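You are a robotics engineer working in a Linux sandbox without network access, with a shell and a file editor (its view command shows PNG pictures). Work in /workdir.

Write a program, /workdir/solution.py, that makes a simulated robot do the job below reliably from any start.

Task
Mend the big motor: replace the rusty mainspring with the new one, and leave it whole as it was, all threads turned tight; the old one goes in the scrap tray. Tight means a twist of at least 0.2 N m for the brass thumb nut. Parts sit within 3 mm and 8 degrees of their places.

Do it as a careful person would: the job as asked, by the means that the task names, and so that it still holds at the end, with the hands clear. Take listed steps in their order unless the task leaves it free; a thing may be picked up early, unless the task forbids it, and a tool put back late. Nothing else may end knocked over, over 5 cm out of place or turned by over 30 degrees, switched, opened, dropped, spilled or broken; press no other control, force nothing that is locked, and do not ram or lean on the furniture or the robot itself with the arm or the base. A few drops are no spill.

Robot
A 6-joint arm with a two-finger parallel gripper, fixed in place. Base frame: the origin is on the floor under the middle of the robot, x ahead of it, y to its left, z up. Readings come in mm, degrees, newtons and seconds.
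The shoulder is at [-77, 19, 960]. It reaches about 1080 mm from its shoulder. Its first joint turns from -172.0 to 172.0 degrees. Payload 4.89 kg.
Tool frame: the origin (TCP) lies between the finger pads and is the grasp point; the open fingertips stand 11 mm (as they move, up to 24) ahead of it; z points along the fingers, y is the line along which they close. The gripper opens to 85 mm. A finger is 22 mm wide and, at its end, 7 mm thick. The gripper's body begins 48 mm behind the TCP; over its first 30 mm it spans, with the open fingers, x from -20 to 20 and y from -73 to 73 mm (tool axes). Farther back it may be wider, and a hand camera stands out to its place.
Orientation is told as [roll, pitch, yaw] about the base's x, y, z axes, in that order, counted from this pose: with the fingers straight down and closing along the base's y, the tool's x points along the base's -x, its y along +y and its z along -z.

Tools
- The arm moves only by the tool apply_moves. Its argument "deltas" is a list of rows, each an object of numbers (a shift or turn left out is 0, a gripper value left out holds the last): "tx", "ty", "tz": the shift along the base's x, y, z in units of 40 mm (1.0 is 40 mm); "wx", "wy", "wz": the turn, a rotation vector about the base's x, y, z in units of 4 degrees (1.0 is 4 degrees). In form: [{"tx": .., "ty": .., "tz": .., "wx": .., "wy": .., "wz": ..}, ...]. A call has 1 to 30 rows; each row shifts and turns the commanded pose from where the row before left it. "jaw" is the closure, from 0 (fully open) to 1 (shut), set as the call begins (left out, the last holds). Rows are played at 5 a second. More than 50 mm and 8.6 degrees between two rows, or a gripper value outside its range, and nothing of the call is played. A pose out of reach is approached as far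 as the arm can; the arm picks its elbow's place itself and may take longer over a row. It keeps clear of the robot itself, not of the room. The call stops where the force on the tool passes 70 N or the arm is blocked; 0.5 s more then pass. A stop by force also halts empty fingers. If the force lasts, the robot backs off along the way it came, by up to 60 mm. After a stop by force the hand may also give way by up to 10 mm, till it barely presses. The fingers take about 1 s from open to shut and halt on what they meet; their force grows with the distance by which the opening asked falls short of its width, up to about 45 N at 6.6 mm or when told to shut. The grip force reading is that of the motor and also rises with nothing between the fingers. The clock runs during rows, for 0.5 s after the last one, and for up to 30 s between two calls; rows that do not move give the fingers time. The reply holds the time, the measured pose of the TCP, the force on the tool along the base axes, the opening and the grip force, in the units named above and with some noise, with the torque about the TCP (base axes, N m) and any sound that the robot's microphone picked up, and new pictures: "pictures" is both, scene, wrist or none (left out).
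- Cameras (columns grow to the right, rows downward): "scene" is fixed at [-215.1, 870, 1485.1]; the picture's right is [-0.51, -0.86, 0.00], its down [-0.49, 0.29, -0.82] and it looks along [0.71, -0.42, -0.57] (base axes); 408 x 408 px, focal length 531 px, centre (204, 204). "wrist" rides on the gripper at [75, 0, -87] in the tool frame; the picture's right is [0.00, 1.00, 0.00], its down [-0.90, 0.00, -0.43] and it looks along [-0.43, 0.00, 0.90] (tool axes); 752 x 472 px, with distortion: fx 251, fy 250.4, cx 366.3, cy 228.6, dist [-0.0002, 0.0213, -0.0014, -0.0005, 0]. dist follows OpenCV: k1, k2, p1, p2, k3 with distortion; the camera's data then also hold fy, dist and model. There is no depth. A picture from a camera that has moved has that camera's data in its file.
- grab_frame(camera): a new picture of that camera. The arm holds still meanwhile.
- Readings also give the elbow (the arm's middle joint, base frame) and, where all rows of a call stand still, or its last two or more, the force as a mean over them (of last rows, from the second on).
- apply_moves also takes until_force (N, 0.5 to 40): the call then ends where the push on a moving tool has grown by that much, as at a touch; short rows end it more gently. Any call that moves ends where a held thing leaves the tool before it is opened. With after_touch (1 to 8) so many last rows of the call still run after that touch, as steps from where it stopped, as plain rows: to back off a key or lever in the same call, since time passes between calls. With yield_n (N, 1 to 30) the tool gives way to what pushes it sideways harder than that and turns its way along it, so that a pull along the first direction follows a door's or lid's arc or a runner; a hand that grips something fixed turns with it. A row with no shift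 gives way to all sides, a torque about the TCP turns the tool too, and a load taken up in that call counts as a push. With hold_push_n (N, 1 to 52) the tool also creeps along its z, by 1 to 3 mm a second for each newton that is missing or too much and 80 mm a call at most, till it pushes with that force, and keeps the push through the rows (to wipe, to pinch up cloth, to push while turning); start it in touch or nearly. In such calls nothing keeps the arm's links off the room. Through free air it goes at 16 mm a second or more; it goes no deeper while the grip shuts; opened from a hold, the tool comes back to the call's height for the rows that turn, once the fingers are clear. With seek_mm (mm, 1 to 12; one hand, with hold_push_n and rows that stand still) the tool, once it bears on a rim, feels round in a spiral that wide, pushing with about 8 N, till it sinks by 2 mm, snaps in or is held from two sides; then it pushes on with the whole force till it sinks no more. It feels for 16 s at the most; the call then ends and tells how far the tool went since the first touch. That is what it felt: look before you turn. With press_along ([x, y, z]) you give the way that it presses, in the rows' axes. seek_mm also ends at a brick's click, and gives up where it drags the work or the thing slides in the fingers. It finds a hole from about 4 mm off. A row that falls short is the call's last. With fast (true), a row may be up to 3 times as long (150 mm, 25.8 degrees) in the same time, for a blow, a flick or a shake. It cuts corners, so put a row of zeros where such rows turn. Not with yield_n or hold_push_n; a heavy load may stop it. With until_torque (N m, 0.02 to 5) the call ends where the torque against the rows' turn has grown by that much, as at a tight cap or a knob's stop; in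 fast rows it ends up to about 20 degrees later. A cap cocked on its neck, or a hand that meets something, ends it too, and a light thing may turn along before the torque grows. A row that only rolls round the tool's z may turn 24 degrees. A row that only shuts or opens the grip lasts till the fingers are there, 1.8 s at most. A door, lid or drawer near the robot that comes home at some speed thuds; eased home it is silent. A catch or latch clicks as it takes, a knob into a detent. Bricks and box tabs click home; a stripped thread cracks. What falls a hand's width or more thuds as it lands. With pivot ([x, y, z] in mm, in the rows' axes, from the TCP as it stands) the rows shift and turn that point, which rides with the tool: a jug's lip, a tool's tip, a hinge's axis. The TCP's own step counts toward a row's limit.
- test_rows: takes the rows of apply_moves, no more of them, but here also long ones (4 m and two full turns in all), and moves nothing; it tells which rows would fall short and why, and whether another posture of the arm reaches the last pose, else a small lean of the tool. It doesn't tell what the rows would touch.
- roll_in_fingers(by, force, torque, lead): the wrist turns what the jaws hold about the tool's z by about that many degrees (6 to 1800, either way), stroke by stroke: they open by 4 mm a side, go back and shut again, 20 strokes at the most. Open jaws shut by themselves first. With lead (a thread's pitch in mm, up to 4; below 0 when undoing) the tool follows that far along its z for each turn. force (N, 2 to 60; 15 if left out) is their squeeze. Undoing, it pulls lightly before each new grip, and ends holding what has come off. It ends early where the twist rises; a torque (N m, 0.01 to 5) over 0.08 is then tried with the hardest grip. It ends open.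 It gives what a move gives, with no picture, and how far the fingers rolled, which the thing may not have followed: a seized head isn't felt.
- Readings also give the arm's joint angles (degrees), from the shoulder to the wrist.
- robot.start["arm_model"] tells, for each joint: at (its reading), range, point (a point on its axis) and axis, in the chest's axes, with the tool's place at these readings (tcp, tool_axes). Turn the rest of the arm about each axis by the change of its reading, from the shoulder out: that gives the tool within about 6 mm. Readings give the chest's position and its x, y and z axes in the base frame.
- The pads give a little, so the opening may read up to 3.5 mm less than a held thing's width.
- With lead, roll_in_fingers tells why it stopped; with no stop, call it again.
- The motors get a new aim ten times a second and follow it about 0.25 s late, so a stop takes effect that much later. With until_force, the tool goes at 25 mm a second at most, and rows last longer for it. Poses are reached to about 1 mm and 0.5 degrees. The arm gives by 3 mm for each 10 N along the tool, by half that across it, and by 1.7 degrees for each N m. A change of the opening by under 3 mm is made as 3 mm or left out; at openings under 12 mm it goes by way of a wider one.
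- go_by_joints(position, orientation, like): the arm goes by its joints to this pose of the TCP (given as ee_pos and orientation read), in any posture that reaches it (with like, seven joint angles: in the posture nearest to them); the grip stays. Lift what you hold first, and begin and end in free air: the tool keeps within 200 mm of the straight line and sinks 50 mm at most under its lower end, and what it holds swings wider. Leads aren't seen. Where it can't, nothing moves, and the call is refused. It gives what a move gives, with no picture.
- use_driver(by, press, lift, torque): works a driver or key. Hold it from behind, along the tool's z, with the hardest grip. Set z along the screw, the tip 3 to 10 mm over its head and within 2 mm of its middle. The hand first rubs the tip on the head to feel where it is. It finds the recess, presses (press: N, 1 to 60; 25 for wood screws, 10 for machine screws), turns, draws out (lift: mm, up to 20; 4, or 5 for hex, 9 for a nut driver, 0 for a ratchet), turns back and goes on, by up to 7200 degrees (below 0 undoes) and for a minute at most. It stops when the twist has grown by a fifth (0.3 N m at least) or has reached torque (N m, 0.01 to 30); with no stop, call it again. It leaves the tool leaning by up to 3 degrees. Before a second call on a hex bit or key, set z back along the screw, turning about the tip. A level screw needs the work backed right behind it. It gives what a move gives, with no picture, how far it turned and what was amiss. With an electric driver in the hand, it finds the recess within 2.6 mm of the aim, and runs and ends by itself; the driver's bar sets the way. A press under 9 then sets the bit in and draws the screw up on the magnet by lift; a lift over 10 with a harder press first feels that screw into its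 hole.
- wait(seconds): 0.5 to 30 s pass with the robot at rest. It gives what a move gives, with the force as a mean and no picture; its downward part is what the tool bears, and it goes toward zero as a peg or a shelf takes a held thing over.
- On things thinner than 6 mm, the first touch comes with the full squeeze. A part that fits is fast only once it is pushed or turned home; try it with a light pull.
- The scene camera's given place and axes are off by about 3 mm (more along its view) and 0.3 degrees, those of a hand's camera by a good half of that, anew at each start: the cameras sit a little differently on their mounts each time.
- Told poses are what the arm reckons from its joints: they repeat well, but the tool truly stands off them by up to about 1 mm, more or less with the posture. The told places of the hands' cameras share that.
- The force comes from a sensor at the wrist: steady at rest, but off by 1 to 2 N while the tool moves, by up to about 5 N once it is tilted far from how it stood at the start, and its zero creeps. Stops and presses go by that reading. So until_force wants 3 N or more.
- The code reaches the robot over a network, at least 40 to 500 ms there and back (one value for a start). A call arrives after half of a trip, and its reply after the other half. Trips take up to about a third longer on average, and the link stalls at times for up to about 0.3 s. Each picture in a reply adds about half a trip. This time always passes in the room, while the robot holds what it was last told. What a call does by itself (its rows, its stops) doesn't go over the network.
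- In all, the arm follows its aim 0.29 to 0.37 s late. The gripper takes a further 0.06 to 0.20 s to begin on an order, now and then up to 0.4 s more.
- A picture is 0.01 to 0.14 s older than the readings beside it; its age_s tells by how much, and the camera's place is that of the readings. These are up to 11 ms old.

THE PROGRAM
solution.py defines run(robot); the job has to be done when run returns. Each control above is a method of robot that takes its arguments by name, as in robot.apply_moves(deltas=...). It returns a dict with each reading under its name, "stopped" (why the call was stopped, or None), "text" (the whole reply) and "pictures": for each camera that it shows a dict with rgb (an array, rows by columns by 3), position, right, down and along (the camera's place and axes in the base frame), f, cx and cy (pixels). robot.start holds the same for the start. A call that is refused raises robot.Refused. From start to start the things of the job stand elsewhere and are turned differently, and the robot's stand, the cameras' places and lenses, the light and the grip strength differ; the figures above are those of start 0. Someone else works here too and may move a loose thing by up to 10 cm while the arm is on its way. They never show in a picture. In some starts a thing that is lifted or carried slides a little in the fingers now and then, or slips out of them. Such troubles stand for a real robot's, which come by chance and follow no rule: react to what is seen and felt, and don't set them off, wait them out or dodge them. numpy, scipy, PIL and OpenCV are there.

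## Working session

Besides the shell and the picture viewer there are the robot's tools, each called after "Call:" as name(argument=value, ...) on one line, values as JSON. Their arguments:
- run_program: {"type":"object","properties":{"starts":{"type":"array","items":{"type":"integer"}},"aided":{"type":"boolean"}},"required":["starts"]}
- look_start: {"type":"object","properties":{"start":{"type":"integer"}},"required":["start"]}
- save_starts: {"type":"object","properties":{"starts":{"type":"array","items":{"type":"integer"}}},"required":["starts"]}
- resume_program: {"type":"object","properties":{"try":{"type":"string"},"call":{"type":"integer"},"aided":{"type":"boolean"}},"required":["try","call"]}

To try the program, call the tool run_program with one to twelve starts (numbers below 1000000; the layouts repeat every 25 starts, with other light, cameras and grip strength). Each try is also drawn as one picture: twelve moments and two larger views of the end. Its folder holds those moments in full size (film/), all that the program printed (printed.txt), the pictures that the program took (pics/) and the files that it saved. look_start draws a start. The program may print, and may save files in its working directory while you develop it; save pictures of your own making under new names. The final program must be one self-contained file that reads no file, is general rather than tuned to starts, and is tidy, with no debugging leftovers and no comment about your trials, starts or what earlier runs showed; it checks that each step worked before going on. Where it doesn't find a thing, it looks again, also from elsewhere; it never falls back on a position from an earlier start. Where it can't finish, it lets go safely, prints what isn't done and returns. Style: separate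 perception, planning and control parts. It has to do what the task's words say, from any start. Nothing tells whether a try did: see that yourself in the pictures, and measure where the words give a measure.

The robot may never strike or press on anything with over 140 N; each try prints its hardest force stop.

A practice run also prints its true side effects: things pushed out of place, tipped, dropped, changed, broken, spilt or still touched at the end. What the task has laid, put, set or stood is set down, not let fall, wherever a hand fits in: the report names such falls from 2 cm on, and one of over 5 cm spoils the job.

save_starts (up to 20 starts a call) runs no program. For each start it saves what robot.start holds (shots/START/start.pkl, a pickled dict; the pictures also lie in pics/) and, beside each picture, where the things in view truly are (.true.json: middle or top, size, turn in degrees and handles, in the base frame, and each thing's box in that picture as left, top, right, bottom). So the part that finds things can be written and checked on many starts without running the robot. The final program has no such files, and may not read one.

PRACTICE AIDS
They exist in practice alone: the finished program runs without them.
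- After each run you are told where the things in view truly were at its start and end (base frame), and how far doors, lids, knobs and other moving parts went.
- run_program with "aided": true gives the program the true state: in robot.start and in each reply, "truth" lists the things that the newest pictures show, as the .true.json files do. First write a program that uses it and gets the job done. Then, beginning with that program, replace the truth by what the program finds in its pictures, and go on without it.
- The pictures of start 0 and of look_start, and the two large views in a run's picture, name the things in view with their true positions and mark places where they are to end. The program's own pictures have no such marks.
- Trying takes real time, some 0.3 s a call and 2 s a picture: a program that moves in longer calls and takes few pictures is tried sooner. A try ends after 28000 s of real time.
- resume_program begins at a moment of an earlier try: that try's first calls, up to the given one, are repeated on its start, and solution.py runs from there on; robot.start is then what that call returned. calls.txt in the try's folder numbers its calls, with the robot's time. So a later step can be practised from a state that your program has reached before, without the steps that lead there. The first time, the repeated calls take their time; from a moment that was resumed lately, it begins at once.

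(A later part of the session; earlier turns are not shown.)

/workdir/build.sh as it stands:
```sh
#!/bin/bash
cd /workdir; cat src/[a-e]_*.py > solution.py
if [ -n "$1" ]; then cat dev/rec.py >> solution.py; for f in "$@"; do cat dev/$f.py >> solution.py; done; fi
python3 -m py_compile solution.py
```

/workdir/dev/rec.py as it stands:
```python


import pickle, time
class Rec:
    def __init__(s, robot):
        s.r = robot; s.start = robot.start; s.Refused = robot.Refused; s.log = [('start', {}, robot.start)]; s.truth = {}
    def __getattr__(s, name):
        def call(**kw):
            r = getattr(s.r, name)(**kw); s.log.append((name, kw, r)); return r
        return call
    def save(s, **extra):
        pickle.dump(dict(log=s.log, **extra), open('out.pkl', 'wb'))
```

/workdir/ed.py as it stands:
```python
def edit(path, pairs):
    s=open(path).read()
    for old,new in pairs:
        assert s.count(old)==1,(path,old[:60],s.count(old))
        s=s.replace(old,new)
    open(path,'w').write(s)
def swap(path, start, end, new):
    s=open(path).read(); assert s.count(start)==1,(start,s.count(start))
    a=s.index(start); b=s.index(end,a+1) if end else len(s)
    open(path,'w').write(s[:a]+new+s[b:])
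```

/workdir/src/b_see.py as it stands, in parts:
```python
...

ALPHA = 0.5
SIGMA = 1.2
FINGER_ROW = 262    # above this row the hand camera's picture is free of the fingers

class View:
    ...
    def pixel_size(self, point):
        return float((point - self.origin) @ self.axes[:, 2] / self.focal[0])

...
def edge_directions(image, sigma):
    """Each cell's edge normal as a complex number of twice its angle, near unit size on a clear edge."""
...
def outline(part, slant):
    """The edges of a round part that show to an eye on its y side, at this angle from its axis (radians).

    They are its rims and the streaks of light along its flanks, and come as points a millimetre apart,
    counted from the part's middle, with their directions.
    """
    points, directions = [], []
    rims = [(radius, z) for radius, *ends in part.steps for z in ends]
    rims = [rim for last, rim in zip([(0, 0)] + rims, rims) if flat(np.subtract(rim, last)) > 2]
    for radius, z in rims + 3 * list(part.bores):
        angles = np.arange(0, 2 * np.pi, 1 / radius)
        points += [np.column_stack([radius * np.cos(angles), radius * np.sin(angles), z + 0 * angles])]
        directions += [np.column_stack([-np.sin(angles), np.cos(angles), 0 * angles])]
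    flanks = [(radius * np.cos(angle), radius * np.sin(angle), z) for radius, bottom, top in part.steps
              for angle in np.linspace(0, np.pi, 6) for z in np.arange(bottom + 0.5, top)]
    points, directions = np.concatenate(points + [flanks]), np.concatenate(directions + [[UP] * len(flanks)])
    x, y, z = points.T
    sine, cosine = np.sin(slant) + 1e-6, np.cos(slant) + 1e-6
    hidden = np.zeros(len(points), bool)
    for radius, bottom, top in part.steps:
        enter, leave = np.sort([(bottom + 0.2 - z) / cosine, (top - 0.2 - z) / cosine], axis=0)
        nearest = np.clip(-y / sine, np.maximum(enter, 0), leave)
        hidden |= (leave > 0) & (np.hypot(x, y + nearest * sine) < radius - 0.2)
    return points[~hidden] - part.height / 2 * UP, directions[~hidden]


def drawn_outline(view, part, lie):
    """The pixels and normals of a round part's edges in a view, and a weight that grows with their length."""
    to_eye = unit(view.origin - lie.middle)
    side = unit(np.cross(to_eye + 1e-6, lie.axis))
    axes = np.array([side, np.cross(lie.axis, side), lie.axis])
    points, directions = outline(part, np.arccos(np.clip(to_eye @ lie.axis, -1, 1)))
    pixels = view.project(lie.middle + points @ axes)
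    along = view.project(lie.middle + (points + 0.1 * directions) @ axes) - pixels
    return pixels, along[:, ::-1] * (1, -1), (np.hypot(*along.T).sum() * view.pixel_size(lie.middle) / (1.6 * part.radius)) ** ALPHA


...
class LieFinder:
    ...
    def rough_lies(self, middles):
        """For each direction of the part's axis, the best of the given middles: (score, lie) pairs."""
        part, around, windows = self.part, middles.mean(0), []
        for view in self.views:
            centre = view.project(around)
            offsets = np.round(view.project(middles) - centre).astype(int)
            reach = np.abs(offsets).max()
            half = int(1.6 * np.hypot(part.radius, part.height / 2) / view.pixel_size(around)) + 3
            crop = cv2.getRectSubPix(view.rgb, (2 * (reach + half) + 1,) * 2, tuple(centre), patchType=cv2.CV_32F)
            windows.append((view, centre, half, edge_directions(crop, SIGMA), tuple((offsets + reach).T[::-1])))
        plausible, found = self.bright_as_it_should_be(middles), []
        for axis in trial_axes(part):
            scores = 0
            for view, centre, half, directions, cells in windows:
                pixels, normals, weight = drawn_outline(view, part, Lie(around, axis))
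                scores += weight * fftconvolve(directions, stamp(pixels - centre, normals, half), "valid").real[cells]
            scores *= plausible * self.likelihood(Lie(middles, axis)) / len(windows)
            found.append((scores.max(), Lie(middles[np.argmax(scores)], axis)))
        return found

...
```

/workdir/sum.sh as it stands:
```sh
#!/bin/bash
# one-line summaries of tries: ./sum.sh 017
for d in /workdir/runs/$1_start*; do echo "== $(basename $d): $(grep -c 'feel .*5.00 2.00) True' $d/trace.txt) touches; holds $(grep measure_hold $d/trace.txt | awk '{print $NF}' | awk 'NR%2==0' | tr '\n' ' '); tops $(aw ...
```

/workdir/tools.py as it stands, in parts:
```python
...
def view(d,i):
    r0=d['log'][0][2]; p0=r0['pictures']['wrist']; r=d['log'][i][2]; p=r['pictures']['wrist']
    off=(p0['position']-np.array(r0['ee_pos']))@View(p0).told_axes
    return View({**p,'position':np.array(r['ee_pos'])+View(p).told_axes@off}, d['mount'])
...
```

```bash
cd /workdir && cat > /tmp/e1.py <<'EOF'
import sys; sys.path.insert(0,'/workdir')
from ed import *
edit('src/b_see.py',[
("ALPHA = 0.5\nSIGMA = 1.2\n",""),
("edge_directions(crop, SIGMA)","edge_directions(crop, 1.2)"),
("""    return pixels, along[:, ::-1] * (1, -1), (np.hypot(*along.T).sum() * view.pixel_size(lie.middle) / (1.6 * part.radius)) ** ALPHA
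""","""    length = 10 * np.hypot(*along.T).sum() * view.pixel_size(lie.middle)
    return pixels, along[:, ::-1] * (1, -1), np.sqrt(length / (16 * part.radius))
"""),
("""    They are its rims and the streaks of light along its flanks, and come as points a millimetre apart,
    counted from the part's middle, with their directions.
""","""    They are its rims and the streaks of light along its flanks, and come as points a millimetre apart,
    counted from the part's middle, with their directions. Bores count thrice, as they tell the ends apart.
"""),
])
EOF
python3 /tmp/e1.py && awk 'length>120' src/*.py; ./build.sh trace && python3 -c "import solution"
```

```text
(no output)
```

Call:
run_program(starts=[14,19,17,20,23,34], aided=true)

```text
start 14: the program ran to its end; ended at 1810 s after 486 calls; force stops 0; side effects: none; picture: runs/022_start14/film.png
truly, at the start (base frame, mm): new mainspring middle [669.0, 348.0, 769.0], turned -119.0 degrees; brass train wheel middle [620.0, 504.0, 795.0], turned -45.0 degrees; green top plate middle [611.0, 513.0, 812.0], turned -45.0 degrees; brass thumb nut middle [567.0, 558.0, 824.0], turned -45.0 degrees; brass thumb nut middle [656.0, 468.0, 824.0], turned -45.0 degrees; black winding knob middle [594.0, 530.0, 832.0], turned -45.0 degrees; rusty mainspring middle [594.0, 530.0, 785.0], turned -45.0 degrees; scrap tray top [820.0, 297.0, 764.0], turned -45.0 degrees
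truly, at the end (base frame, mm): new mainspring middle [594.0, 529.0, 785.0], turned -119.0 degrees; brass train wheel middle [619.0, 503.0, 795.0], turned -45.0 degrees; green top plate middle [610.0, 512.0, 812.0], turned -45.0 degrees; brass thumb nut middle [566.0, 557.0, 824.0], turned 31.0 degrees; brass thumb nut middle [655.0, 467.0, 824.0], turned 6.0 degrees; black winding knob middle [594.0, 529.0, 832.0], turned -45.0 degrees; rusty mainspring middle [820.0, 297.0, 773.0], turned -135.0 degrees; scrap tray top [820.0, 297.0, 764.0], turned -45.0 degrees; big clockwork motor middle [611.0, 512.0, 798.0], turned -45.0 degrees; zero button middle [845.0, 570.0, 783.0], slid to -0.0 (shut 0.0, open 3.0); tachometer spindle middle [791.0, 653.0, 770.0], turned to -0.0 degrees (shut 0.0, open 360.0); hand tachometer middle [834.0, 587.0, 772.0], turned 123.0 degrees; broken mainspring middle [855.0, 462.0, 764.0], turned -45.0 degrees; scrap tray middle [820.0, 297.0, 772.0], turned -45.0 degrees; cork work board middle [640.0, 803.0, 764.0], turned -44.0 degrees; black lead plug middle [859.0, 732.0, 767.0], turned -45.0 degrees
truly, parts that move: zero button slides from 0 (shut) to 3 (open) mm: -0 at the start, -0 to -0 on the way, -0 at the end; tachometer spindle turns from 0 (shut) to 360 (open) degrees: -0 at the start, -0 to -0 on the way, -0 at the end; tachometer pointer turns from 0 (shut) to 270 (open) degrees: 0 at the start, 0 to 0 on the way, 0 at the end; smooth black clockwork motor winding square turns from 0 (shut) to -360 (open) degrees: 0 at the start, 0 to 0 on the way, 0 at the end; smooth black clockwork motor drive shaft turns from 0 (shut) to 360 (open) degrees: 0 at the start, 0 to 0 on the way, 0 at the end; kitchen scale tare button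 slides from 0 (shut) to 2 (open) mm: -0 at the start, -0 to -0 on the way, -0 at the end; smooth black motor brake lever turns from 0 (shut) to -22 (open) degrees: 0 at the start, 0 to 0 on the way, 0 at the end; smooth black motor reversing lever turns from 0 (shut) to -20 (open) degrees: 0 at the start, 0 to 0 on the way, 0 at the end
the second thumb nut slipped out of the fingers; trying again
The motor is mended.

start 19: the program ran to its end; ended at 2906 s after 986 calls; force stops 0; side effects: none; picture: runs/022_start19/film.png
truly, at the start (base frame, mm): new mainspring middle [611.0, 413.0, 769.0], turned -110.0 degrees; brass train wheel middle [550.0, 575.0, 795.0], turned -45.0 degrees; green top plate middle [541.0, 583.0, 812.0], turned -45.0 degrees; brass thumb nut middle [496.0, 628.0, 824.0], turned -45.0 degrees; brass thumb nut middle [586.0, 538.0, 824.0], turned -45.0 degrees; black winding knob middle [524.0, 600.0, 832.0], turned -45.0 degrees; rusty mainspring middle [524.0, 600.0, 785.0], turned -45.0 degrees; scrap tray top [750.0, 368.0, 764.0], turned -45.0 degrees
truly, at the end (base frame, mm): new mainspring middle [525.0, 601.0, 785.0], turned -110.0 degrees; brass train wheel middle [550.0, 575.0, 795.0], turned -46.0 degrees; green top plate middle [541.0, 584.0, 812.0], turned -45.0 degrees; brass thumb nut middle [497.0, 629.0, 824.0], turned 45.0 degrees; brass thumb nut middle [586.0, 539.0, 824.0], turned 23.0 degrees; black winding knob middle [524.0, 601.0, 832.0], turned -44.0 degrees; rusty mainspring middle [751.0, 365.0, 773.0], turned -149.0 degrees; scrap tray top [751.0, 363.0, 764.0], turned -45.0 degrees; big clockwork motor middle [541.0, 584.0, 798.0], turned -45.0 degrees; zero button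 middle [775.0, 640.0, 783.0], slid to -0.0 (shut 0.0, open 3.0); tachometer spindle middle [721.0, 723.0, 770.0], turned to -0.0 degrees (shut 0.0, open 360.0); hand tachometer middle [764.0, 657.0, 772.0], turned 123.0 degrees; broken mainspring middle [785.0, 533.0, 764.0], turned -45.0 degrees; scrap tray middle [751.0, 363.0, 772.0], turned -45.0 degrees; cork work board middle [569.0, 873.0, 764.0], turned -44.0 degrees; black lead plug middle [789.0, 803.0, 767.0], turned -45.0 degrees
truly, parts that move: zero button slides from 0 (shut) to 3 (open) mm: -0 at the start, -0 to -0 on the way, -0 at the end; tachometer pointer turns from 0 (shut) to 270 (open) degrees: 0 at the start, 0 to 0 on the way, 0 at the end; tachometer spindle turns from 0 (shut) to 360 (open) degrees: -0 at the start, -0 to -0 on the way, -0 at the end; smooth black clockwork motor winding square turns from 0 (shut) to -360 (open) degrees: 0 at the start, 0 to 0 on the way, 0 at the end; kitchen scale tare button slides from 0 (shut) to 2 (open) mm: -0 at the start, -0 to -0 on the way, -0 at the end; smooth black motor reversing lever turns from 0 (shut) to -20 (open) degrees: 0 at the start, 0 to 0 on the way, 0 at the end
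the rusty mainspring is not in the scrap tray; trying again
the rusty mainspring is not in the scrap tray; trying again
the rusty mainspring is no longer where it was; trying again
the rusty mainspring is not in the scrap tray; trying again
the fingers met something on the way to the rusty mainspring; trying again
the rusty mainspring slipped out of the fingers; trying again
the rusty mainspring is not in the scrap tray; trying again
The motor is mended.

start 17: the program ran to its end; ended at 1760 s after 477 calls; force stops 0; side effects: none; picture: runs/022_start17/film.png
truly, at the start (base frame, mm): new mainspring middle [711.0, 367.0, 769.0], turned -148.0 degrees; brass train wheel middle [656.0, 539.0, 795.0], turned -45.0 degrees; green top plate middle [647.0, 548.0, 812.0], turned -45.0 degrees; brass thumb nut middle [602.0, 593.0, 824.0], turned -45.0 degrees; brass thumb nut middle [692.0, 503.0, 824.0], turned -45.0 degrees; black winding knob middle [630.0, 565.0, 832.0], turned -45.0 degrees; rusty mainspring middle [630.0, 565.0, 785.0], turned -45.0 degrees; scrap tray top [856.0, 332.0, 764.0], turned -45.0 degrees; big clockwork motor middle [647.0, 548.0, 798.0], turned -45.0 degrees
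truly, at the end (base frame, mm): new mainspring middle [630.0, 565.0, 785.0], turned -149.0 degrees; brass train wheel middle [656.0, 539.0, 795.0], turned -50.0 degrees; green top plate middle [647.0, 548.0, 812.0], turned -45.0 degrees; brass thumb nut middle [602.0, 593.0, 824.0], turned 27.0 degrees; brass thumb nut middle [692.0, 503.0, 824.0], turned 24.0 degrees; black winding knob middle [630.0, 565.0, 832.0], turned -45.0 degrees; rusty mainspring middle [855.0, 332.0, 773.0], turned -135.0 degrees; scrap tray top [856.0, 332.0, 764.0], turned -45.0 degrees; big clockwork motor middle [647.0, 548.0, 798.0], turned -45.0 degrees; zero button middle [881.0, 605.0, 783.0], slid to -0.0 (shut 0.0, open 3.0); tachometer spindle middle [827.0, 688.0, 770.0], turned to -0.0 degrees (shut 0.0, open 360.0); hand tachometer middle [870.0, 622.0, 772.0], turned 123.0 degrees; broken mainspring middle [891.0, 497.0, 764.0], turned -45.0 degrees; scrap tray middle [856.0, 332.0, 772.0], turned -45.0 degrees; cork work board middle [675.0, 838.0, 764.0], turned -44.0 degrees; black lead plug middle [895.0, 767.0, 767.0], turned -45.0 degrees
truly, parts that move: zero button slides from 0 (shut) to 3 (open) mm: -0 at the start, -0 to -0 on the way, -0 at the end; tachometer pointer turns from 0 (shut) to 270 (open) degrees: 0 at the start, 0 to 0 on the way, 0 at the end; tachometer spindle turns from 0 (shut) to 360 (open) degrees: -0 at the start, -0 to -0 on the way, -0 at the end; smooth black clockwork motor winding square turns from 0 (shut) to -360 (open) degrees: 0 at the start, 0 to 0 on the way, 0 at the end; smooth black clockwork motor drive shaft turns from 0 (shut) to 360 (open) degrees: 0 at the start, 0 to 0 on the way, 0 at the end; kitchen scale tare button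 slides from 0 (shut) to 2 (open) mm: -0 at the start, -0 to -0 on the way, -0 at the end; electric motor reversing lever turns from 0 (shut) to 28 (open) degrees: 0 at the start, 0 to 0 on the way, 0 at the end; smooth black motor brake lever turns from 0 (shut) to -22 (open) degrees: 0 at the start, 0 to 0 on the way, 0 at the end
the train wheel slipped out of the fingers; trying again
The motor is mended.

start 20: the program ran to its end; ended at 2173 s after 672 calls; force stops 0; side effects: none; picture: runs/022_start20/film.png
truly, at the start (base frame, mm): new mainspring middle [726.0, 517.0, 769.0], turned 179.0 degrees; brass train wheel middle [585.0, 610.0, 795.0], turned -45.0 degrees; green top plate middle [576.0, 619.0, 812.0], turned -45.0 degrees; brass thumb nut middle [531.0, 664.0, 824.0], turned -45.0 degrees; brass thumb nut middle [621.0, 574.0, 824.0], turned -45.0 degrees; black winding knob middle [559.0, 636.0, 832.0], turned -45.0 degrees; rusty mainspring middle [559.0, 636.0, 785.0], turned -45.0 degrees; scrap tray top [785.0, 403.0, 764.0], turned -45.0 degrees
truly, at the end (base frame, mm): new mainspring middle [559.0, 636.0, 785.0], turned 179.0 degrees; brass train wheel middle [585.0, 610.0, 795.0], turned 115.0 degrees; green top plate middle [576.0, 619.0, 812.0], turned -45.0 degrees; brass thumb nut middle [531.0, 664.0, 824.0], turned 47.0 degrees; brass thumb nut middle [621.0, 574.0, 824.0], turned 30.0 degrees; black winding knob middle [559.0, 636.0, 832.0], turned -46.0 degrees; rusty mainspring middle [784.0, 403.0, 773.0], turned -135.0 degrees; scrap tray top [785.0, 403.0, 764.0], turned -45.0 degrees; big clockwork motor middle [576.0, 619.0, 798.0], turned -45.0 degrees; tachometer spindle middle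 [756.0, 759.0, 770.0], turned to -0.0 degrees (shut 0.0, open 360.0); hand tachometer middle [799.0, 692.0, 772.0], turned 123.0 degrees; broken mainspring middle [820.0, 568.0, 764.0], turned -45.0 degrees; scrap tray middle [785.0, 403.0, 772.0], turned -45.0 degrees; cork work board middle [605.0, 909.0, 764.0], turned -44.0 degrees; black lead plug middle [824.0, 838.0, 767.0], turned -45.0 degrees
truly, parts that move: zero button slides from 0 (shut) to 3 (open) mm: -0 at the start, -0 to -0 on the way, -0 at the end; tachometer spindle turns from 0 (shut) to 360 (open) degrees: -0 at the start, -0 to -0 on the way, -0 at the end; tachometer pointer turns from 0 (shut) to 270 (open) degrees: 0 at the start, 0 to 0 on the way, 0 at the end; kitchen scale tare button slides from 0 (shut) to 2 (open) mm: -0 at the start, -0 to -0 on the way, -0 at the end; smooth black clockwork motor winding square turns from 0 (shut) to -360 (open) degrees: 0 at the start, 0 to 0 on the way, 0 at the end; smooth black clockwork motor drive shaft turns from 0 (shut) to 360 (open) degrees: 0 at the start, 0 to 0 on the way, 0 at the end; electric motor reversing lever turns from 0 (shut) to 28 (open) degrees: 0 at the start, 0 to 0 on the way, 0 at the end; inner terminal nut turns from 0 (shut) to 360 (open) degrees: -0 at the start, -0 to -0 on the way, -0 at the end
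the train wheel is no longer where it was; trying again
the top plate does not go onto its post; trying again
the second thumb nut has slid in the fingers; trying again
The motor is mended.

start 23: the program ran to its end; ended at 1707 s after 484 calls; force stops 0; side effects: none; picture: runs/022_start23/film.png
truly, at the start (base frame, mm): new mainspring middle [521.0, 525.0, 769.0], turned 2.0 degrees; brass train wheel middle [620.0, 575.0, 795.0], turned -45.0 degrees; green top plate middle [612.0, 583.0, 812.0], turned -45.0 degrees; brass thumb nut middle [567.0, 628.0, 824.0], turned -45.0 degrees; brass thumb nut middle [657.0, 538.0, 824.0], turned -45.0 degrees; black winding knob middle [595.0, 600.0, 832.0], turned -45.0 degrees; rusty mainspring middle [595.0, 600.0, 785.0], turned -45.0 degrees; scrap tray top [820.0, 368.0, 764.0], turned -45.0 degrees
truly, at the end (base frame, mm): new mainspring middle [594.0, 601.0, 785.0], turned -43.0 degrees; brass train wheel middle [620.0, 574.0, 795.0], turned -42.0 degrees; green top plate middle [611.0, 584.0, 812.0], turned -45.0 degrees; brass thumb nut middle [566.0, 628.0, 824.0], turned 37.0 degrees; brass thumb nut middle [656.0, 538.0, 824.0], turned 25.0 degrees; black winding knob middle [594.0, 600.0, 832.0], turned -45.0 degrees; rusty mainspring middle [818.0, 367.0, 773.0], turned -135.0 degrees; scrap tray top [820.0, 368.0, 764.0], turned -45.0 degrees; big clockwork motor middle [611.0, 583.0, 798.0], turned -45.0 degrees; zero button middle [845.0, 640.0, 783.0], slid to -0.0 (shut 0.0, open 3.0); tachometer spindle middle [791.0, 723.0, 770.0], turned to -0.0 degrees (shut 0.0, open 360.0); hand tachometer middle [834.0, 657.0, 772.0], turned 123.0 degrees; broken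 mainspring middle [855.0, 533.0, 764.0], turned -45.0 degrees; scrap tray middle [820.0, 368.0, 772.0], turned -45.0 degrees; cork work board middle [640.0, 873.0, 764.0], turned -44.0 degrees; black lead plug middle [859.0, 803.0, 767.0], turned -45.0 degrees
truly, parts that move: zero button slides from 0 (shut) to 3 (open) mm: -0 at the start, -0 to -0 on the way, -0 at the end; tachometer spindle turns from 0 (shut) to 360 (open) degrees: -0 at the start, -0 to -0 on the way, -0 at the end; tachometer pointer turns from 0 (shut) to 270 (open) degrees: 0 at the start, 0 to 0 on the way, 0 at the end; smooth black clockwork motor winding square turns from 0 (shut) to -360 (open) degrees: 0 at the start, 0 to 0 on the way, 0 at the end; smooth black clockwork motor drive shaft turns from 0 (shut) to 360 (open) degrees: 0 at the start, 0 to 0 on the way, 0 at the end; kitchen scale tare button slides from 0 (shut) to 2 (open) mm: -0 at the start, -0 to -0 on the way, -0 at the end; electric motor reversing lever turns from 0 (shut) to 28 (open) degrees: 0 at the start, 0 to 0 on the way, 0 at the end; smooth black motor brake lever turns from 0 (shut) to -22 (open) degrees: 0 at the start, 0 to 0 on the way, 0 at the end
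the train wheel slipped out of the fingers; trying again
The motor is mended.

start 34: the program ran to its end; ended at 1778 s after 458 calls; force stops 0; side effects: none; picture: runs/022_start34/film.png
truly, at the start (base frame, mm): new mainspring middle [436.0, 607.0, 769.0], turned 110.0 degrees; brass train wheel middle [514.0, 681.0, 795.0], turned -45.0 degrees; green top plate middle [506.0, 689.0, 812.0], turned -45.0 degrees; brass thumb nut middle [461.0, 734.0, 824.0], turned -45.0 degrees; brass thumb nut middle [550.0, 645.0, 824.0], turned -45.0 degrees; black winding knob middle [489.0, 706.0, 832.0], turned -45.0 degrees; rusty mainspring middle [489.0, 706.0, 785.0], turned -45.0 degrees; scrap tray top [642.0, 544.0, 764.0], turned 99.0 degrees
truly, at the end (base frame, mm): new mainspring middle [489.0, 707.0, 785.0], turned 170.0 degrees; brass train wheel middle [514.0, 681.0, 795.0], turned -45.0 degrees; green top plate middle [505.0, 690.0, 812.0], turned -45.0 degrees; brass thumb nut middle [461.0, 735.0, 824.0], turned -114.0 degrees; brass thumb nut middle [550.0, 645.0, 824.0], turned 47.0 degrees; black winding knob middle [488.0, 707.0, 832.0], turned -45.0 degrees; rusty mainspring middle [641.0, 543.0, 773.0], turned -171.0 degrees; scrap tray top [642.0, 544.0, 764.0], turned 99.0 degrees; big clockwork motor middle [505.0, 690.0, 798.0], turned -45.0 degrees; scrap tray middle [642.0, 544.0, 772.0], turned 99.0 degrees; tachometer spindle middle [685.0, 830.0, 770.0], turned to -0.0 degrees (shut 0.0, open 360.0); hand tachometer middle [728.0, 763.0, 772.0], turned 123.0 degrees; broken mainspring middle [749.0, 639.0, 764.0], turned -45.0 degrees; cork work board middle [534.0, 979.0, 764.0], turned -44.0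 degrees; black lead plug middle [753.0, 909.0, 767.0], turned -45.0 degrees
truly, parts that move: zero button slides from 0 (shut) to 3 (open) mm: -0 at the start, -0 to -0 on the way, -0 at the end; tachometer spindle turns from 0 (shut) to 360 (open) degrees: -0 at the start, -0 to -0 on the way, -0 at the end; tachometer pointer turns from 0 (shut) to 270 (open) degrees: 0 at the start, 0 to 0 on the way, 0 at the end; kitchen scale tare button slides from 0 (shut) to 2 (open) mm: -0 at the start, -0 to -0 on the way, -0 at the end; smooth black clockwork motor winding square turns from 0 (shut) to -360 (open) degrees: 0 at the start, 0 to 0 on the way, 0 at the end; smooth black clockwork motor drive shaft turns from 0 (shut) to 360 (open) degrees: 0 at the start, 0 to 0 on the way, 0 at the end; electric motor reversing lever turns from 0 (shut) to 28 (open) degrees: 0 at the start, 0 to 0 on the way, 0 at the end; smooth black motor brake lever turns from 0 (shut) to -22 (open) degrees: 0 at the start, 0 to 0 on the way, 0 at the end
The motor is mended.
```

```bash
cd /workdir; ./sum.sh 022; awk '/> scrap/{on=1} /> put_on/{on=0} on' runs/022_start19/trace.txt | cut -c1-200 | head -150
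```

```text
== 022_start14: 7 touches; holds 0.04 0.05 0.02 0.14 0.08 0.48 0.10 ; tops 0.50 0.10 0.20 0.20 0.50 0.40 0.20 ; tw 0.33/0.41 0.36/0.36 
 100   611s PRINT the second thumb nut slipped out of the fingers; trying again
== 022_start17: 7 touches; holds 0.10 1.05 0.27 0.15 0.18 0.16 0.35 ; tops 0.00 -0.20 0.00 -0.20 -0.10 0.00 0.20 ; tw 0.33/0.44 0.3/0.34 
 234   938s PRINT the train wheel slipped out of the fingers; trying again
== 022_start19: 7 touches; holds 0.08 0.17 0.27 0.55 0.08 0.42 0.11 0.05 0.32 ; tops 0.10 0.40 0.50 0.20 0.40 0.40 0.30 ; tw 0.43/0.49 0.53/0.48 
 254   953s PRINT the rusty mainspring is not in the scrap tray; trying again
 339  1191s PRINT the rusty mainspring is not in the scrap tray; trying again
 348  1207s PRINT the rusty mainspring is no longer where it was; trying again
 448  1471s PRINT the rusty mainspring is not in the scrap tray; trying again
 501  1600s PRINT the fingers met something on the way to the rusty mainspring; trying again
 531  1692s PRINT the rusty mainspring slipped out of the fingers; trying again
 638  1984s PRINT the rusty mainspring is not in the scrap tray; trying again
== 022_start20: 25 touches; holds 0.08 0.72 0.13 0.00 0.40 3.49 0.30 0.39 0.17 ; tops -0.10 -0.20 -0.30 -0.30 0.00 -0.10 -0.30 ; tw 0.4/0.48 0.38/0.42 
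 232   921s PRINT the train wheel is no longer where it was; trying again
 471  1466s PRINT the top plate does not go onto its post; trying again
 527  1600s PRINT the second thumb nut has slid in the fingers; trying again
== 022_start23: 8 touches; holds 0.26 0.10 0.47 0.09 0.24 0.12 0.10 ; tops 0.20 0.00 0.30 0.00 0.20 0.20 0.10 ; tw 0.38/0.38 0.35/0.48 
 163   744s PRINT the train wheel slipped out of the fingers; trying again
== 022_start34: 7 touches; holds 0.19 0.20 0.03 0.35 0.05 0.56 0.07 ; tops 0.20 0.00 0.10 0.20 0.30 0.10 0.30 ; tw 0.39/0.41 0.39/0.36 
 168   703s > scrap ( rusty mainspring)
 170   708s   sight_tray ( [745.7, 370.7, 760.7]) -> (749.0 368.0 760.7 y135.00)
 172   711s   sight_tray ( [749.0, 368.0, 760.7] 0.15) -> (749.4 367.7 760.7 y135.00)
 174   716s   motor (540.9 584.0 760.7 y-44.84)
 178   727s     feel ([-0.0, -0.0, -10.0] 4.00 1.00) True [524.0, 600.4, 818.5]  w 7.9
 179   729s   feel_top ( rusty mainspring) -> 0.40
 186   744s     feel ([0.0, 0.0, 71.5] 12.00 3.00) False [524.0, 600.8, 873.3] foot (523.9 600.9 848.6 y-45.00) w 51.9
 186   744s   choose_scrap_spot ( (749.4 367.7 760.7 y135.00)) -> ( (749.4 367.7 764.7 y-135.00))
 189   753s     feel ([-0.0, -0.0, -37.0] 4.00 4.00) False [749.7, 367.9, 797.5] foot (749.9 367.8 772.8 y-135.10) w 51.9
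 190   756s     feel ([-0.0, -0.0, -18.0] 4.00 1.00) True [749.1, 367.8, 790.2] foot (749.3 367.7 765.5 y-135.10) w 51.9
 190   756s   lower_onto ( (749.4 367.7 764.7 y-135.00)) -> 0.80
 192   759s > find ( rusty mainspring)
 195   766s    sight rusty mainspring score 0.51 NONE TRUE d=[-0.3, -0.7, -0.8] tilt 0 yaw -135.0
 197   771s   survey
 197   771s   sight_tray ( [540.9, 584.0, 760.7] 0.20) -> (748.7 368.0 760.7 y135.00)
 199   776s    sight rusty mainspring score 0.50 NONE TRUE d=[-1.1, -1.5, 3.2] tilt 0 yaw -135.0
 201   780s    sight rusty mainspring score 0.14 NONE TRUE d=[190.1, -222.3, 3.2] tilt 0 yaw -135.0
 201   780s > find_stray ( rusty mainspring)
 203   783s    new things ()
 205   788s    new things ([747.8, 370.0, 772.7] [541.9, 539.9, 772.7] [485.1, 598.1, 772.7] [859.0, 589.9, 772.7] [474.7, 637.3, 772.7])
 217   811s    lie rusty mainspring <749.5 368.0 772.6 tilt 4 to -142> fits 0.49/4 0.49/4 0.31/17 0.28/167 TRUE d=[-0.5, -1.0, 0.4] tilt 0 yaw -135.0
 217   811s > stand_up ( rusty mainspring <749.5 368.0 772.6 tilt 4 to -142>)
 217   811s    stray grasp [749.8 368.3 781.6 y40.0 l0] width 58.01 hold lean -5.0 [-0.4, 0.0, 19.4]
 222   858s     feel ([0.0, 0.0, 87.0] 12.00 3.00) False [749.5, 367.7, 868.8] foot (749.8 368.0 849.4 y-139.70) w 56.3
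 222   858s > park ()
 222   858s   choose_spot ( (540.9 584.0 760.7 y-44.84)  ) -> (703.6 549.1 760.7 y-44.84)
 227   868s     feel ([-0.0, -0.0, -37.0] 4.00 4.00) False [702.5, 549.8, 787.8] foot (703.4 549.0 768.4 y-44.69) w 56.3
 228   871s     feel ([-0.0, -0.0, -18.0] 4.00 1.00) True [702.4, 549.8, 781.1] foot (703.3 549.0 761.7 y-44.69) w 56.3
 228   871s   lower_onto ( (703.6 549.1 760.7 y-44.84)) -> 1.06
 230   874s > find_stray ( rusty mainspring)
 233   879s    new things ([374.7, 808.0, 772.7])
 235   884s    new things ([542.0, 539.7, 772.7] [593.9, 519.9, 772.7] [700.4, 548.3, 772.7] [483.7, 600.8, 772.7] [474.7, 636.6, 772.7])
 247   908s    lie rusty mainspring <704.4 548.2 769.7 tilt 0 to -139> fits 0.69/0 0.69/0 0.69/0 0.69/0 TRUE d=[-0.4, -0.2, -0.7] tilt 0 yaw -40.0
 250   945s    sight rusty mainspring score 0.63 moved [0.1, -0.3, 0.0] yaw 0.00 TRUE d=[-0.5, 0.1, -0.8] tilt 0 yaw -40.0
 252   950s   sight_tray ( [748.7, 368.0, 760.7]) -> (749.4 368.0 760.7 y135.00)
 254   953s   sight_tray ( [749.4, 368.0, 760.7] 0.15) -> (749.4 368.0 760.7 y135.00)
 254   953s PRINT the rusty mainspring is not in the scrap tray; trying again
 254   953s > recover ( the rusty mainspring is not in the scrap tray)
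 254   953s > scrap ( rusty mainspring)
 256   955s   sight_tray ( [749.4, 368.0, 760.7]) -> (748.7 368.0 760.7 y135.00)
 258   958s   sight_tray ( [748.7, 368.0, 760.7] 0.15) -> (749.4 368.0 760.7 y135.00)
 258   958s > find ( rusty mainspring)
 260   963s    sight rusty mainspring score 0.60 moved [-0.5, 0.2, 0.0] yaw 0.00 TRUE d=[0.0, -0.1, -0.8] tilt 0 yaw -40.0
 260   963s   choose_grasp (rusty mainspring (704.0 548.1 760.7 y0.00) (540.9 584.0 760.7 y-44.84) ) -> [704.0 548.1 785.4 y135.2 l0]
 263   969s    sight rusty mainspring score 0.55 moved [0.3, -0.2, 0.0] yaw 0.00 TRUE d=[-0.2, 0.1, -0.8] tilt 0 yaw -40.0
 266   973s    sight rusty mainspring score 0.49 moved [0.0, -0.2, 0.0] yaw 0.00 TRUE d=[-0.3, 0.4, -0.8] tilt 0 yaw -40.0
 268   975s    sight rusty mainspring score 0.47 moved [0.9, -1.2, 0.0] yaw 0.00 TRUE d=[-1.1, 1.5, -1.0] tilt 0 yaw -40.0
 268   975s   measure_hold () -> 1.51
 269   977s   choose_scrap_spot ( (749.4 368.0 760.7 y135.00)) -> ( (749.4 368.0 764.7 y-135.00))
 273   987s     feel ([-0.0, -0.0, -37.0] 4.00 4.00) False [751.1, 368.6, 797.4] foot (750.0 367.8 772.7 y-135.20) w 51.7
 274   990s     feel ([-0.0, -0.0, -18.0] 4.00 1.00) True [751.2, 369.0, 789.8] foot (750.1 368.2 765.1 y-135.20) w 51.7
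 274   990s   lower_onto ( (749.4 368.0 764.7 y-135.00)) -> 0.40
 276   994s > find ( rusty mainspring)
 279  1000s    sight rusty mainspring score 0.52 NONE TRUE d=[0.9, 0.8, -0.8] tilt 0 yaw -130.0
 281  1006s   survey
 281  1006s   sight_tray ( [540.9, 584.0, 760.7] 0.20) -> (749.8 367.7 760.7 y135.00)
 283  1011s    sight rusty mainspring score 0.49 NONE TRUE d=[-1.5, -0.8, 3.2] tilt 0 yaw -130.0
 285  1015s    sight rusty mainspring score 0.24 NONE TRUE d=[192.1, -219.2, 3.2] tilt 0 yaw -130.0
 287  1019s    sight rusty mainspring score 0.00 NONE TRUE d=[-4.7, 66.4, 3.2] tilt 0 yaw -130.0
 287  1019s > find_stray ( rusty mainspring)
 289  1024s    new things ()
 291  1028s    new things ([750.5, 372.3, 772.7] [542.5, 539.5, 772.7] [592.7, 519.5, 772.7] [484.1, 600.3, 772.7] [474.7, 636.4, 772.7] [766.3, 1012.1, 772.7])
 303  1052s    lie rusty mainspring <751.4 369.5 772.3 tilt 3 to -99> fits 0.50/3 0.49/3 0.30/179 0.24/22 TRUE d=[-0.4, -0.5, 0.7] tilt 0 yaw -130.0
 303  1052s > stand_up ( rusty mainspring <751.4 369.5 772.3 tilt 3 to -99>)
 303  1052s    stray grasp [751.5 369.9 781.6 y80.0 l0] width 58.00 hold lean -5.0 [-0.5, -0.0, 19.4]
 307  1099s     feel ([0.0, 0.0, 87.1] 12.00 3.00) False [751.9, 370.4, 869.1] foot (752.0 370.9 849.7 y-99.90) w 56.8
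 307  1099s > park ()
 307  1099s   choose_spot ( (540.9 584.0 760.7 y-44.84)  ) -> (703.6 549.1 760.7 y-44.84)
 312  1108s     feel ([-0.0, -0.0, -37.0] 4.00 4.00) False [702.4, 549.6, 788.2] foot (703.4 548.8 768.8 y-44.77) w 56.8
 313  1111s     feel ([-0.0, -0.0, -18.0] 4.00 1.00) True [702.7, 549.4, 781.0] foot (703.6 548.6 761.6 y-44.78) w 56.8
 313  1111s   lower_onto ( (703.6 549.1 760.7 y-44.84)) -> 0.97
 315  1115s > find_stray ( rusty mainspring)
 318  1120s    new things ()
 320  1124s    new things ([790.3, 323.5, 772.7] [699.0, 407.1, 772.7] [542.4, 539.5, 772.7] [593.2, 519.7, 772.7] [700.9, 548.2, 772.7] [484.0, 600.4, 772.7] [475.1, 636.5, 772.7])
 332  1148s    lie rusty mainspring <704.4 548.3 769.6 tilt 0 to -161> fits 0.70/0 0.70/0 0.70/1 0.69/1 TRUE d=[-0.4, -0.3, -0.6] tilt 0 yaw -75.0
 335  1183s    sight rusty mainspring score 0.58 moved [-0.4, 0.0, 0.0] yaw 0.00 TRUE d=[0.0, -0.3, -0.8] tilt 0 yaw -75.0
 337  1188s   sight_tray ( [749.8, 367.7, 760.7]) -> (745.3 368.4 760.7 y135.00)
 339  1191s   sight_tray ( [745.3, 368.4, 760.7] 0.15) -> (745.3 368.4 760.7 y135.00)
 339  1191s PRINT the rusty mainspring is not in the scrap tray; trying again
 339  1191s > recover ( the rusty mainspring is not in the scrap tray)
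 339  1191s > scrap ( rusty mainspring)
 341  1193s   sight_tray ( [745.3, 368.4, 760.7]) -> (744.9 368.0 760.7 y135.00)
 343  1196s   sight_tray ( [744.9, 368.0, 760.7] 0.15) -> (746.0 368.4 760.7 y135.00)
 343  1196s > find ( rusty mainspring)
 345  1201s    sight rusty mainspring score 0.59 moved [0.4, -0.3, 0.0] yaw 0.00 TRUE d=[-0.3, 0.0, -0.8] tilt 0 yaw -75.0
 345  1201s   choose_grasp (rusty mainspring (704.3 548.0 760.7 y0.00) (540.9 584.0 760.7 y-44.84) ) -> [704.3 548.0 785.4 y135.2 l0]
 348  1207s    sight rusty mainspring score 0.11 NONE TRUE d=[-2.3, -56.0, -0.8] tilt 0 yaw -75.0
 348  1207s PRINT the rusty mainspring is no longer where it was; trying again
 348  1207s > recover ( the rusty mainspring is no longer where it was)
 349  1209s > scrap ( rusty mainspring)
 351  1214s   sight_tray ( [746.0, 368.4, 760.7]) -> (745.3 368.4 760.7 y135.00)
 353  1217s   sight_tray ( [745.3, 368.4, 760.7] 0.15) -> (745.7 368.0 760.7 y135.00)
 353  1217s > find ( rusty mainspring)
 355  1222s    sight rusty mainspring score 0.18 NONE TRUE d=[-2.3, -56.0, -0.8] tilt 0 yaw -75.0
 357  1227s   survey
 357  1227s   sight_tray ( [540.9, 584.0, 760.7] 0.20) -> (746.4 373.3 760.7 y135.00)
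 359  1232s    sight rusty mainspring score 0.61 moved [-0.6, -0.4, 0.0] yaw 0.00 TRUE d=[0.6, -0.4, -0.8] tilt 0 yaw -75.0
 359  1232s   choose_grasp (rusty mainspring (701.4 492.4 760.7 y0.00) (540.9 584.0 760.7 y-44.84) ) -> [701.4 492.4 785.4 y135.2 l0]
 365  1241s    sight rusty mainspring score 0.57 moved [0.3, -0.2, 0.0] yaw 0.00 TRUE d=[0.3, -0.2, -0.8] tilt 0 yaw -75.0
 370  1247s    sight rusty mainspring score 0.50 moved [-0.2, -0.1, 0.0] yaw 0.00 TRUE d=[0.5, -0.1, -0.8] tilt 0 yaw -75.0
 372  1249s    sight rusty mainspring score 0.47 moved [-0.0, 0.1, 0.0] yaw 0.00 TRUE d=[0.5, -0.2, -0.8] tilt 0 yaw -75.0
 372  1249s   measure_hold () -> 0.08
 373  1251s   choose_scrap_spot ( (746.4 373.3 760.7 y135.00)) -> ( (746.4 373.3 764.7 y-135.00))
 377  1261s     feel ([-0.0, -0.0, -37.0] 4.00 4.00) False [746.5, 373.2, 797.3] foot (746.6 373.3 772.6 y-134.90) w 51.9
 378  1264s     feel ([-0.0, -0.0, -18.0] 4.00 1.00) True [746.6, 373.5, 789.5] foot (746.7 373.6 764.8 y-134.90) w 51.9
 378  1264s   lower_onto ( (746.4 373.3 764.7 y-135.00)) -> 0.10
 380  1268s > find ( rusty mainspring)
 383  1274s    sight rusty mainspring score 0.53 NONE TRUE d=[-0.7, -0.6, -0.8] tilt 0 yaw -165.0
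 385  1280s   survey
 385  1280s   sight_tray ( [540.9, 584.0, 760.7] 0.20) -> (745.7 368.8 760.7 y135.00)
 387  1285s    sight rusty mainspring score 0.50 NONE TRUE d=[-1.5, -1.4, 3.2] tilt 0 yaw -165.0
 389  1288s    sight rusty mainspring score 0.10 NONE TRUE d=[-6.3, 69.0, 3.2] tilt 0 yaw -165.0
 391  1292s    sight rusty mainspring score 0.00 NONE TRUE d=[186.5, -214.2, 3.2] tilt 0 yaw -165.0
 391  1292s > find_stray ( rusty mainspring)
 393  1294s    new things ()
 395  1299s    new things ([746.1, 376.6, 772.7] [541.5, 540.1, 772.7] [483.9, 600.1, 772.7] [861.1, 589.2, 772.7] [474.7, 637.0, 772.7] [895.1, 878.8, 772.7])
 407  1323s    lie rusty mainspring <746.5 373.3 772.3 tilt 3 to 75> fits 0.49/3 0.49/3 0.31/19 0.28/177 TRUE d=[-0.5, -0.3, 0.7] tilt 0 yaw -165.0
 407  1323s > stand_up ( rusty mainspring <746.5 373.3 772.3 tilt 3 to 75>)
 407  1323s    stray grasp [746.4 372.9 781.6 y80.0 l0] width 58.02 hold lean 5.0 [0.5, -0.0, 19.4]
 415  1376s     feel ([0.0, 0.0, 87.1] 12.00 3.00) False [746.1, 373.3, 868.1] foot (746.1 373.0 848.7 y-99.80) w 56.3
 415  1376s > park ()
 415  1376s   choose_spot ( (540.9 584.0 760.7 y-44.84)  ) -> (703.6 549.1 760.7 y-44.84)
 421  1387s     feel ([-0.0, -0.0, -37.0] 4.00 4.00) False [704.7, 547.9, 787.0] foot (703.8 548.7 767.6 y-44.47) w 56.3
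 422  1389s     feel ([-0.0, -0.0, -18.0] 4.00 1.00) True [705.1, 548.0, 781.0] foot (704.2 548.9 761.6 y-44.48) w 56.3
 422  1389s   lower_onto ( (703.6 549.1 760.7 y-44.84)) -> 0.97
 424  1393s > find_stray ( rusty mainspring)
 427  1398s    new things ()
 429  1403s    new things ([542.5, 539.3, 772.7] [592.6, 519.4, 772.7] [699.2, 550.4, 772.7] [484.0, 600.8, 772.7] [474.9, 636.4, 772.7] [768.6, 1013.8, 772.7])
 441  1427s    lie rusty mainspring <703.3 550.2 769.6 tilt 0 to 36> fits 0.69/0 0.69/0 0.69/0 0.68/1 TRUE d=[-0.3, -0.2, -0.6] tilt 0 yaw -111.0
 444  1464s    sight rusty mainspring score 0.59 moved [-0.3, -0.2, 0.0] yaw 0.00 TRUE d=[-0.0, 0.1, -0.8] tilt 0 yaw -111.0
 446  1469s   sight_tray ( [745.7, 368.8, 760.7]) -> (750.2 368.0 760.7 y135.00)
 448  1471s   sight_tray ( [750.2, 368.0, 760.7] 0.15) -> (750.9 368.0 760.7 y135.00)
 448  1471s PRINT the rusty mainspring is not in the scrap tray; trying again
 448  1471s > recover ( the rusty mainspring is not in the scrap tray)
 448  1471s > scrap ( rusty mainspring)
 450  1474s   sight_tray ( [750.9, 368.0, 760.7]) -> (750.2 368.0 760.7 y135.00)
 452  1476s   sight_tray ( [750.2, 368.0, 760.7] 0.15) -> (750.5 367.7 760.7 y135.00)
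 452  1476s > find ( rusty mainspring)
 454  1482s    sight rusty mainspring score 0.61 moved [-0.1, -0.2, 0.0] yaw 0.00 TRUE d=[0.1, 0.3, -0.8] tilt 0 yaw -111.0
 454  1482s   choose_grasp (rusty mainspring (702.9 549.7 760.7 y0.00) (540.9 584.0 760.7 y-44.84) ) -> [702.9 549.7 785.4 y135.2 l0]
 461  1492s    sight rusty mainspring score 0.56 moved [0.3, 0.3, 0.0] yaw 0.00 TRUE d=[-0.2, 0.1, -0.8] tilt 0 yaw -111.0
 463  1494s    sight rusty mainspring score 0.47 moved [0.0, -0.1, 0.0] yaw 0.00 TRUE d=[-0.3, 0.2, -0.8] tilt 0 yaw -111.0
 465  1497s    sight rusty mainspring score 0.45 moved [0.4, -0.3, 0.0] yaw 0.00 TRUE d=[-0.5, 0.6, -1.4] tilt 0 yaw -111.0
 465  1497s   measure_hold () -> 0.51
 466  1499s   choose_scrap_spot ( (750.5 367.7 760.7 y135.00)) -> ( (750.5 367.7 764.7 y-135.00))
 470  1509s     feel ([-0.0, -0.0, -37.0] 4.00 4.00) False [751.4, 368.3, 797.4] foot (751.2 367.9 772.7 y-135.20) w 51.7
 471  1512s     feel ([-0.0, -0.0, -18.0] 4.00 1.00) True [751.0, 368.1, 789.8] foot (750.7 367.7 765.1 y-135.20) w 51.7
 471  1512s   lower_onto ( (750.5 367.7 764.7 y-135.00)) -> 0.40
 473  1516s > find ( rusty mainspring)
 476  1522s    sight rusty mainspring score 0.52 NONE TRUE d=[0.3, 0.3, -0.8] tilt 0 yaw 159.0
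```

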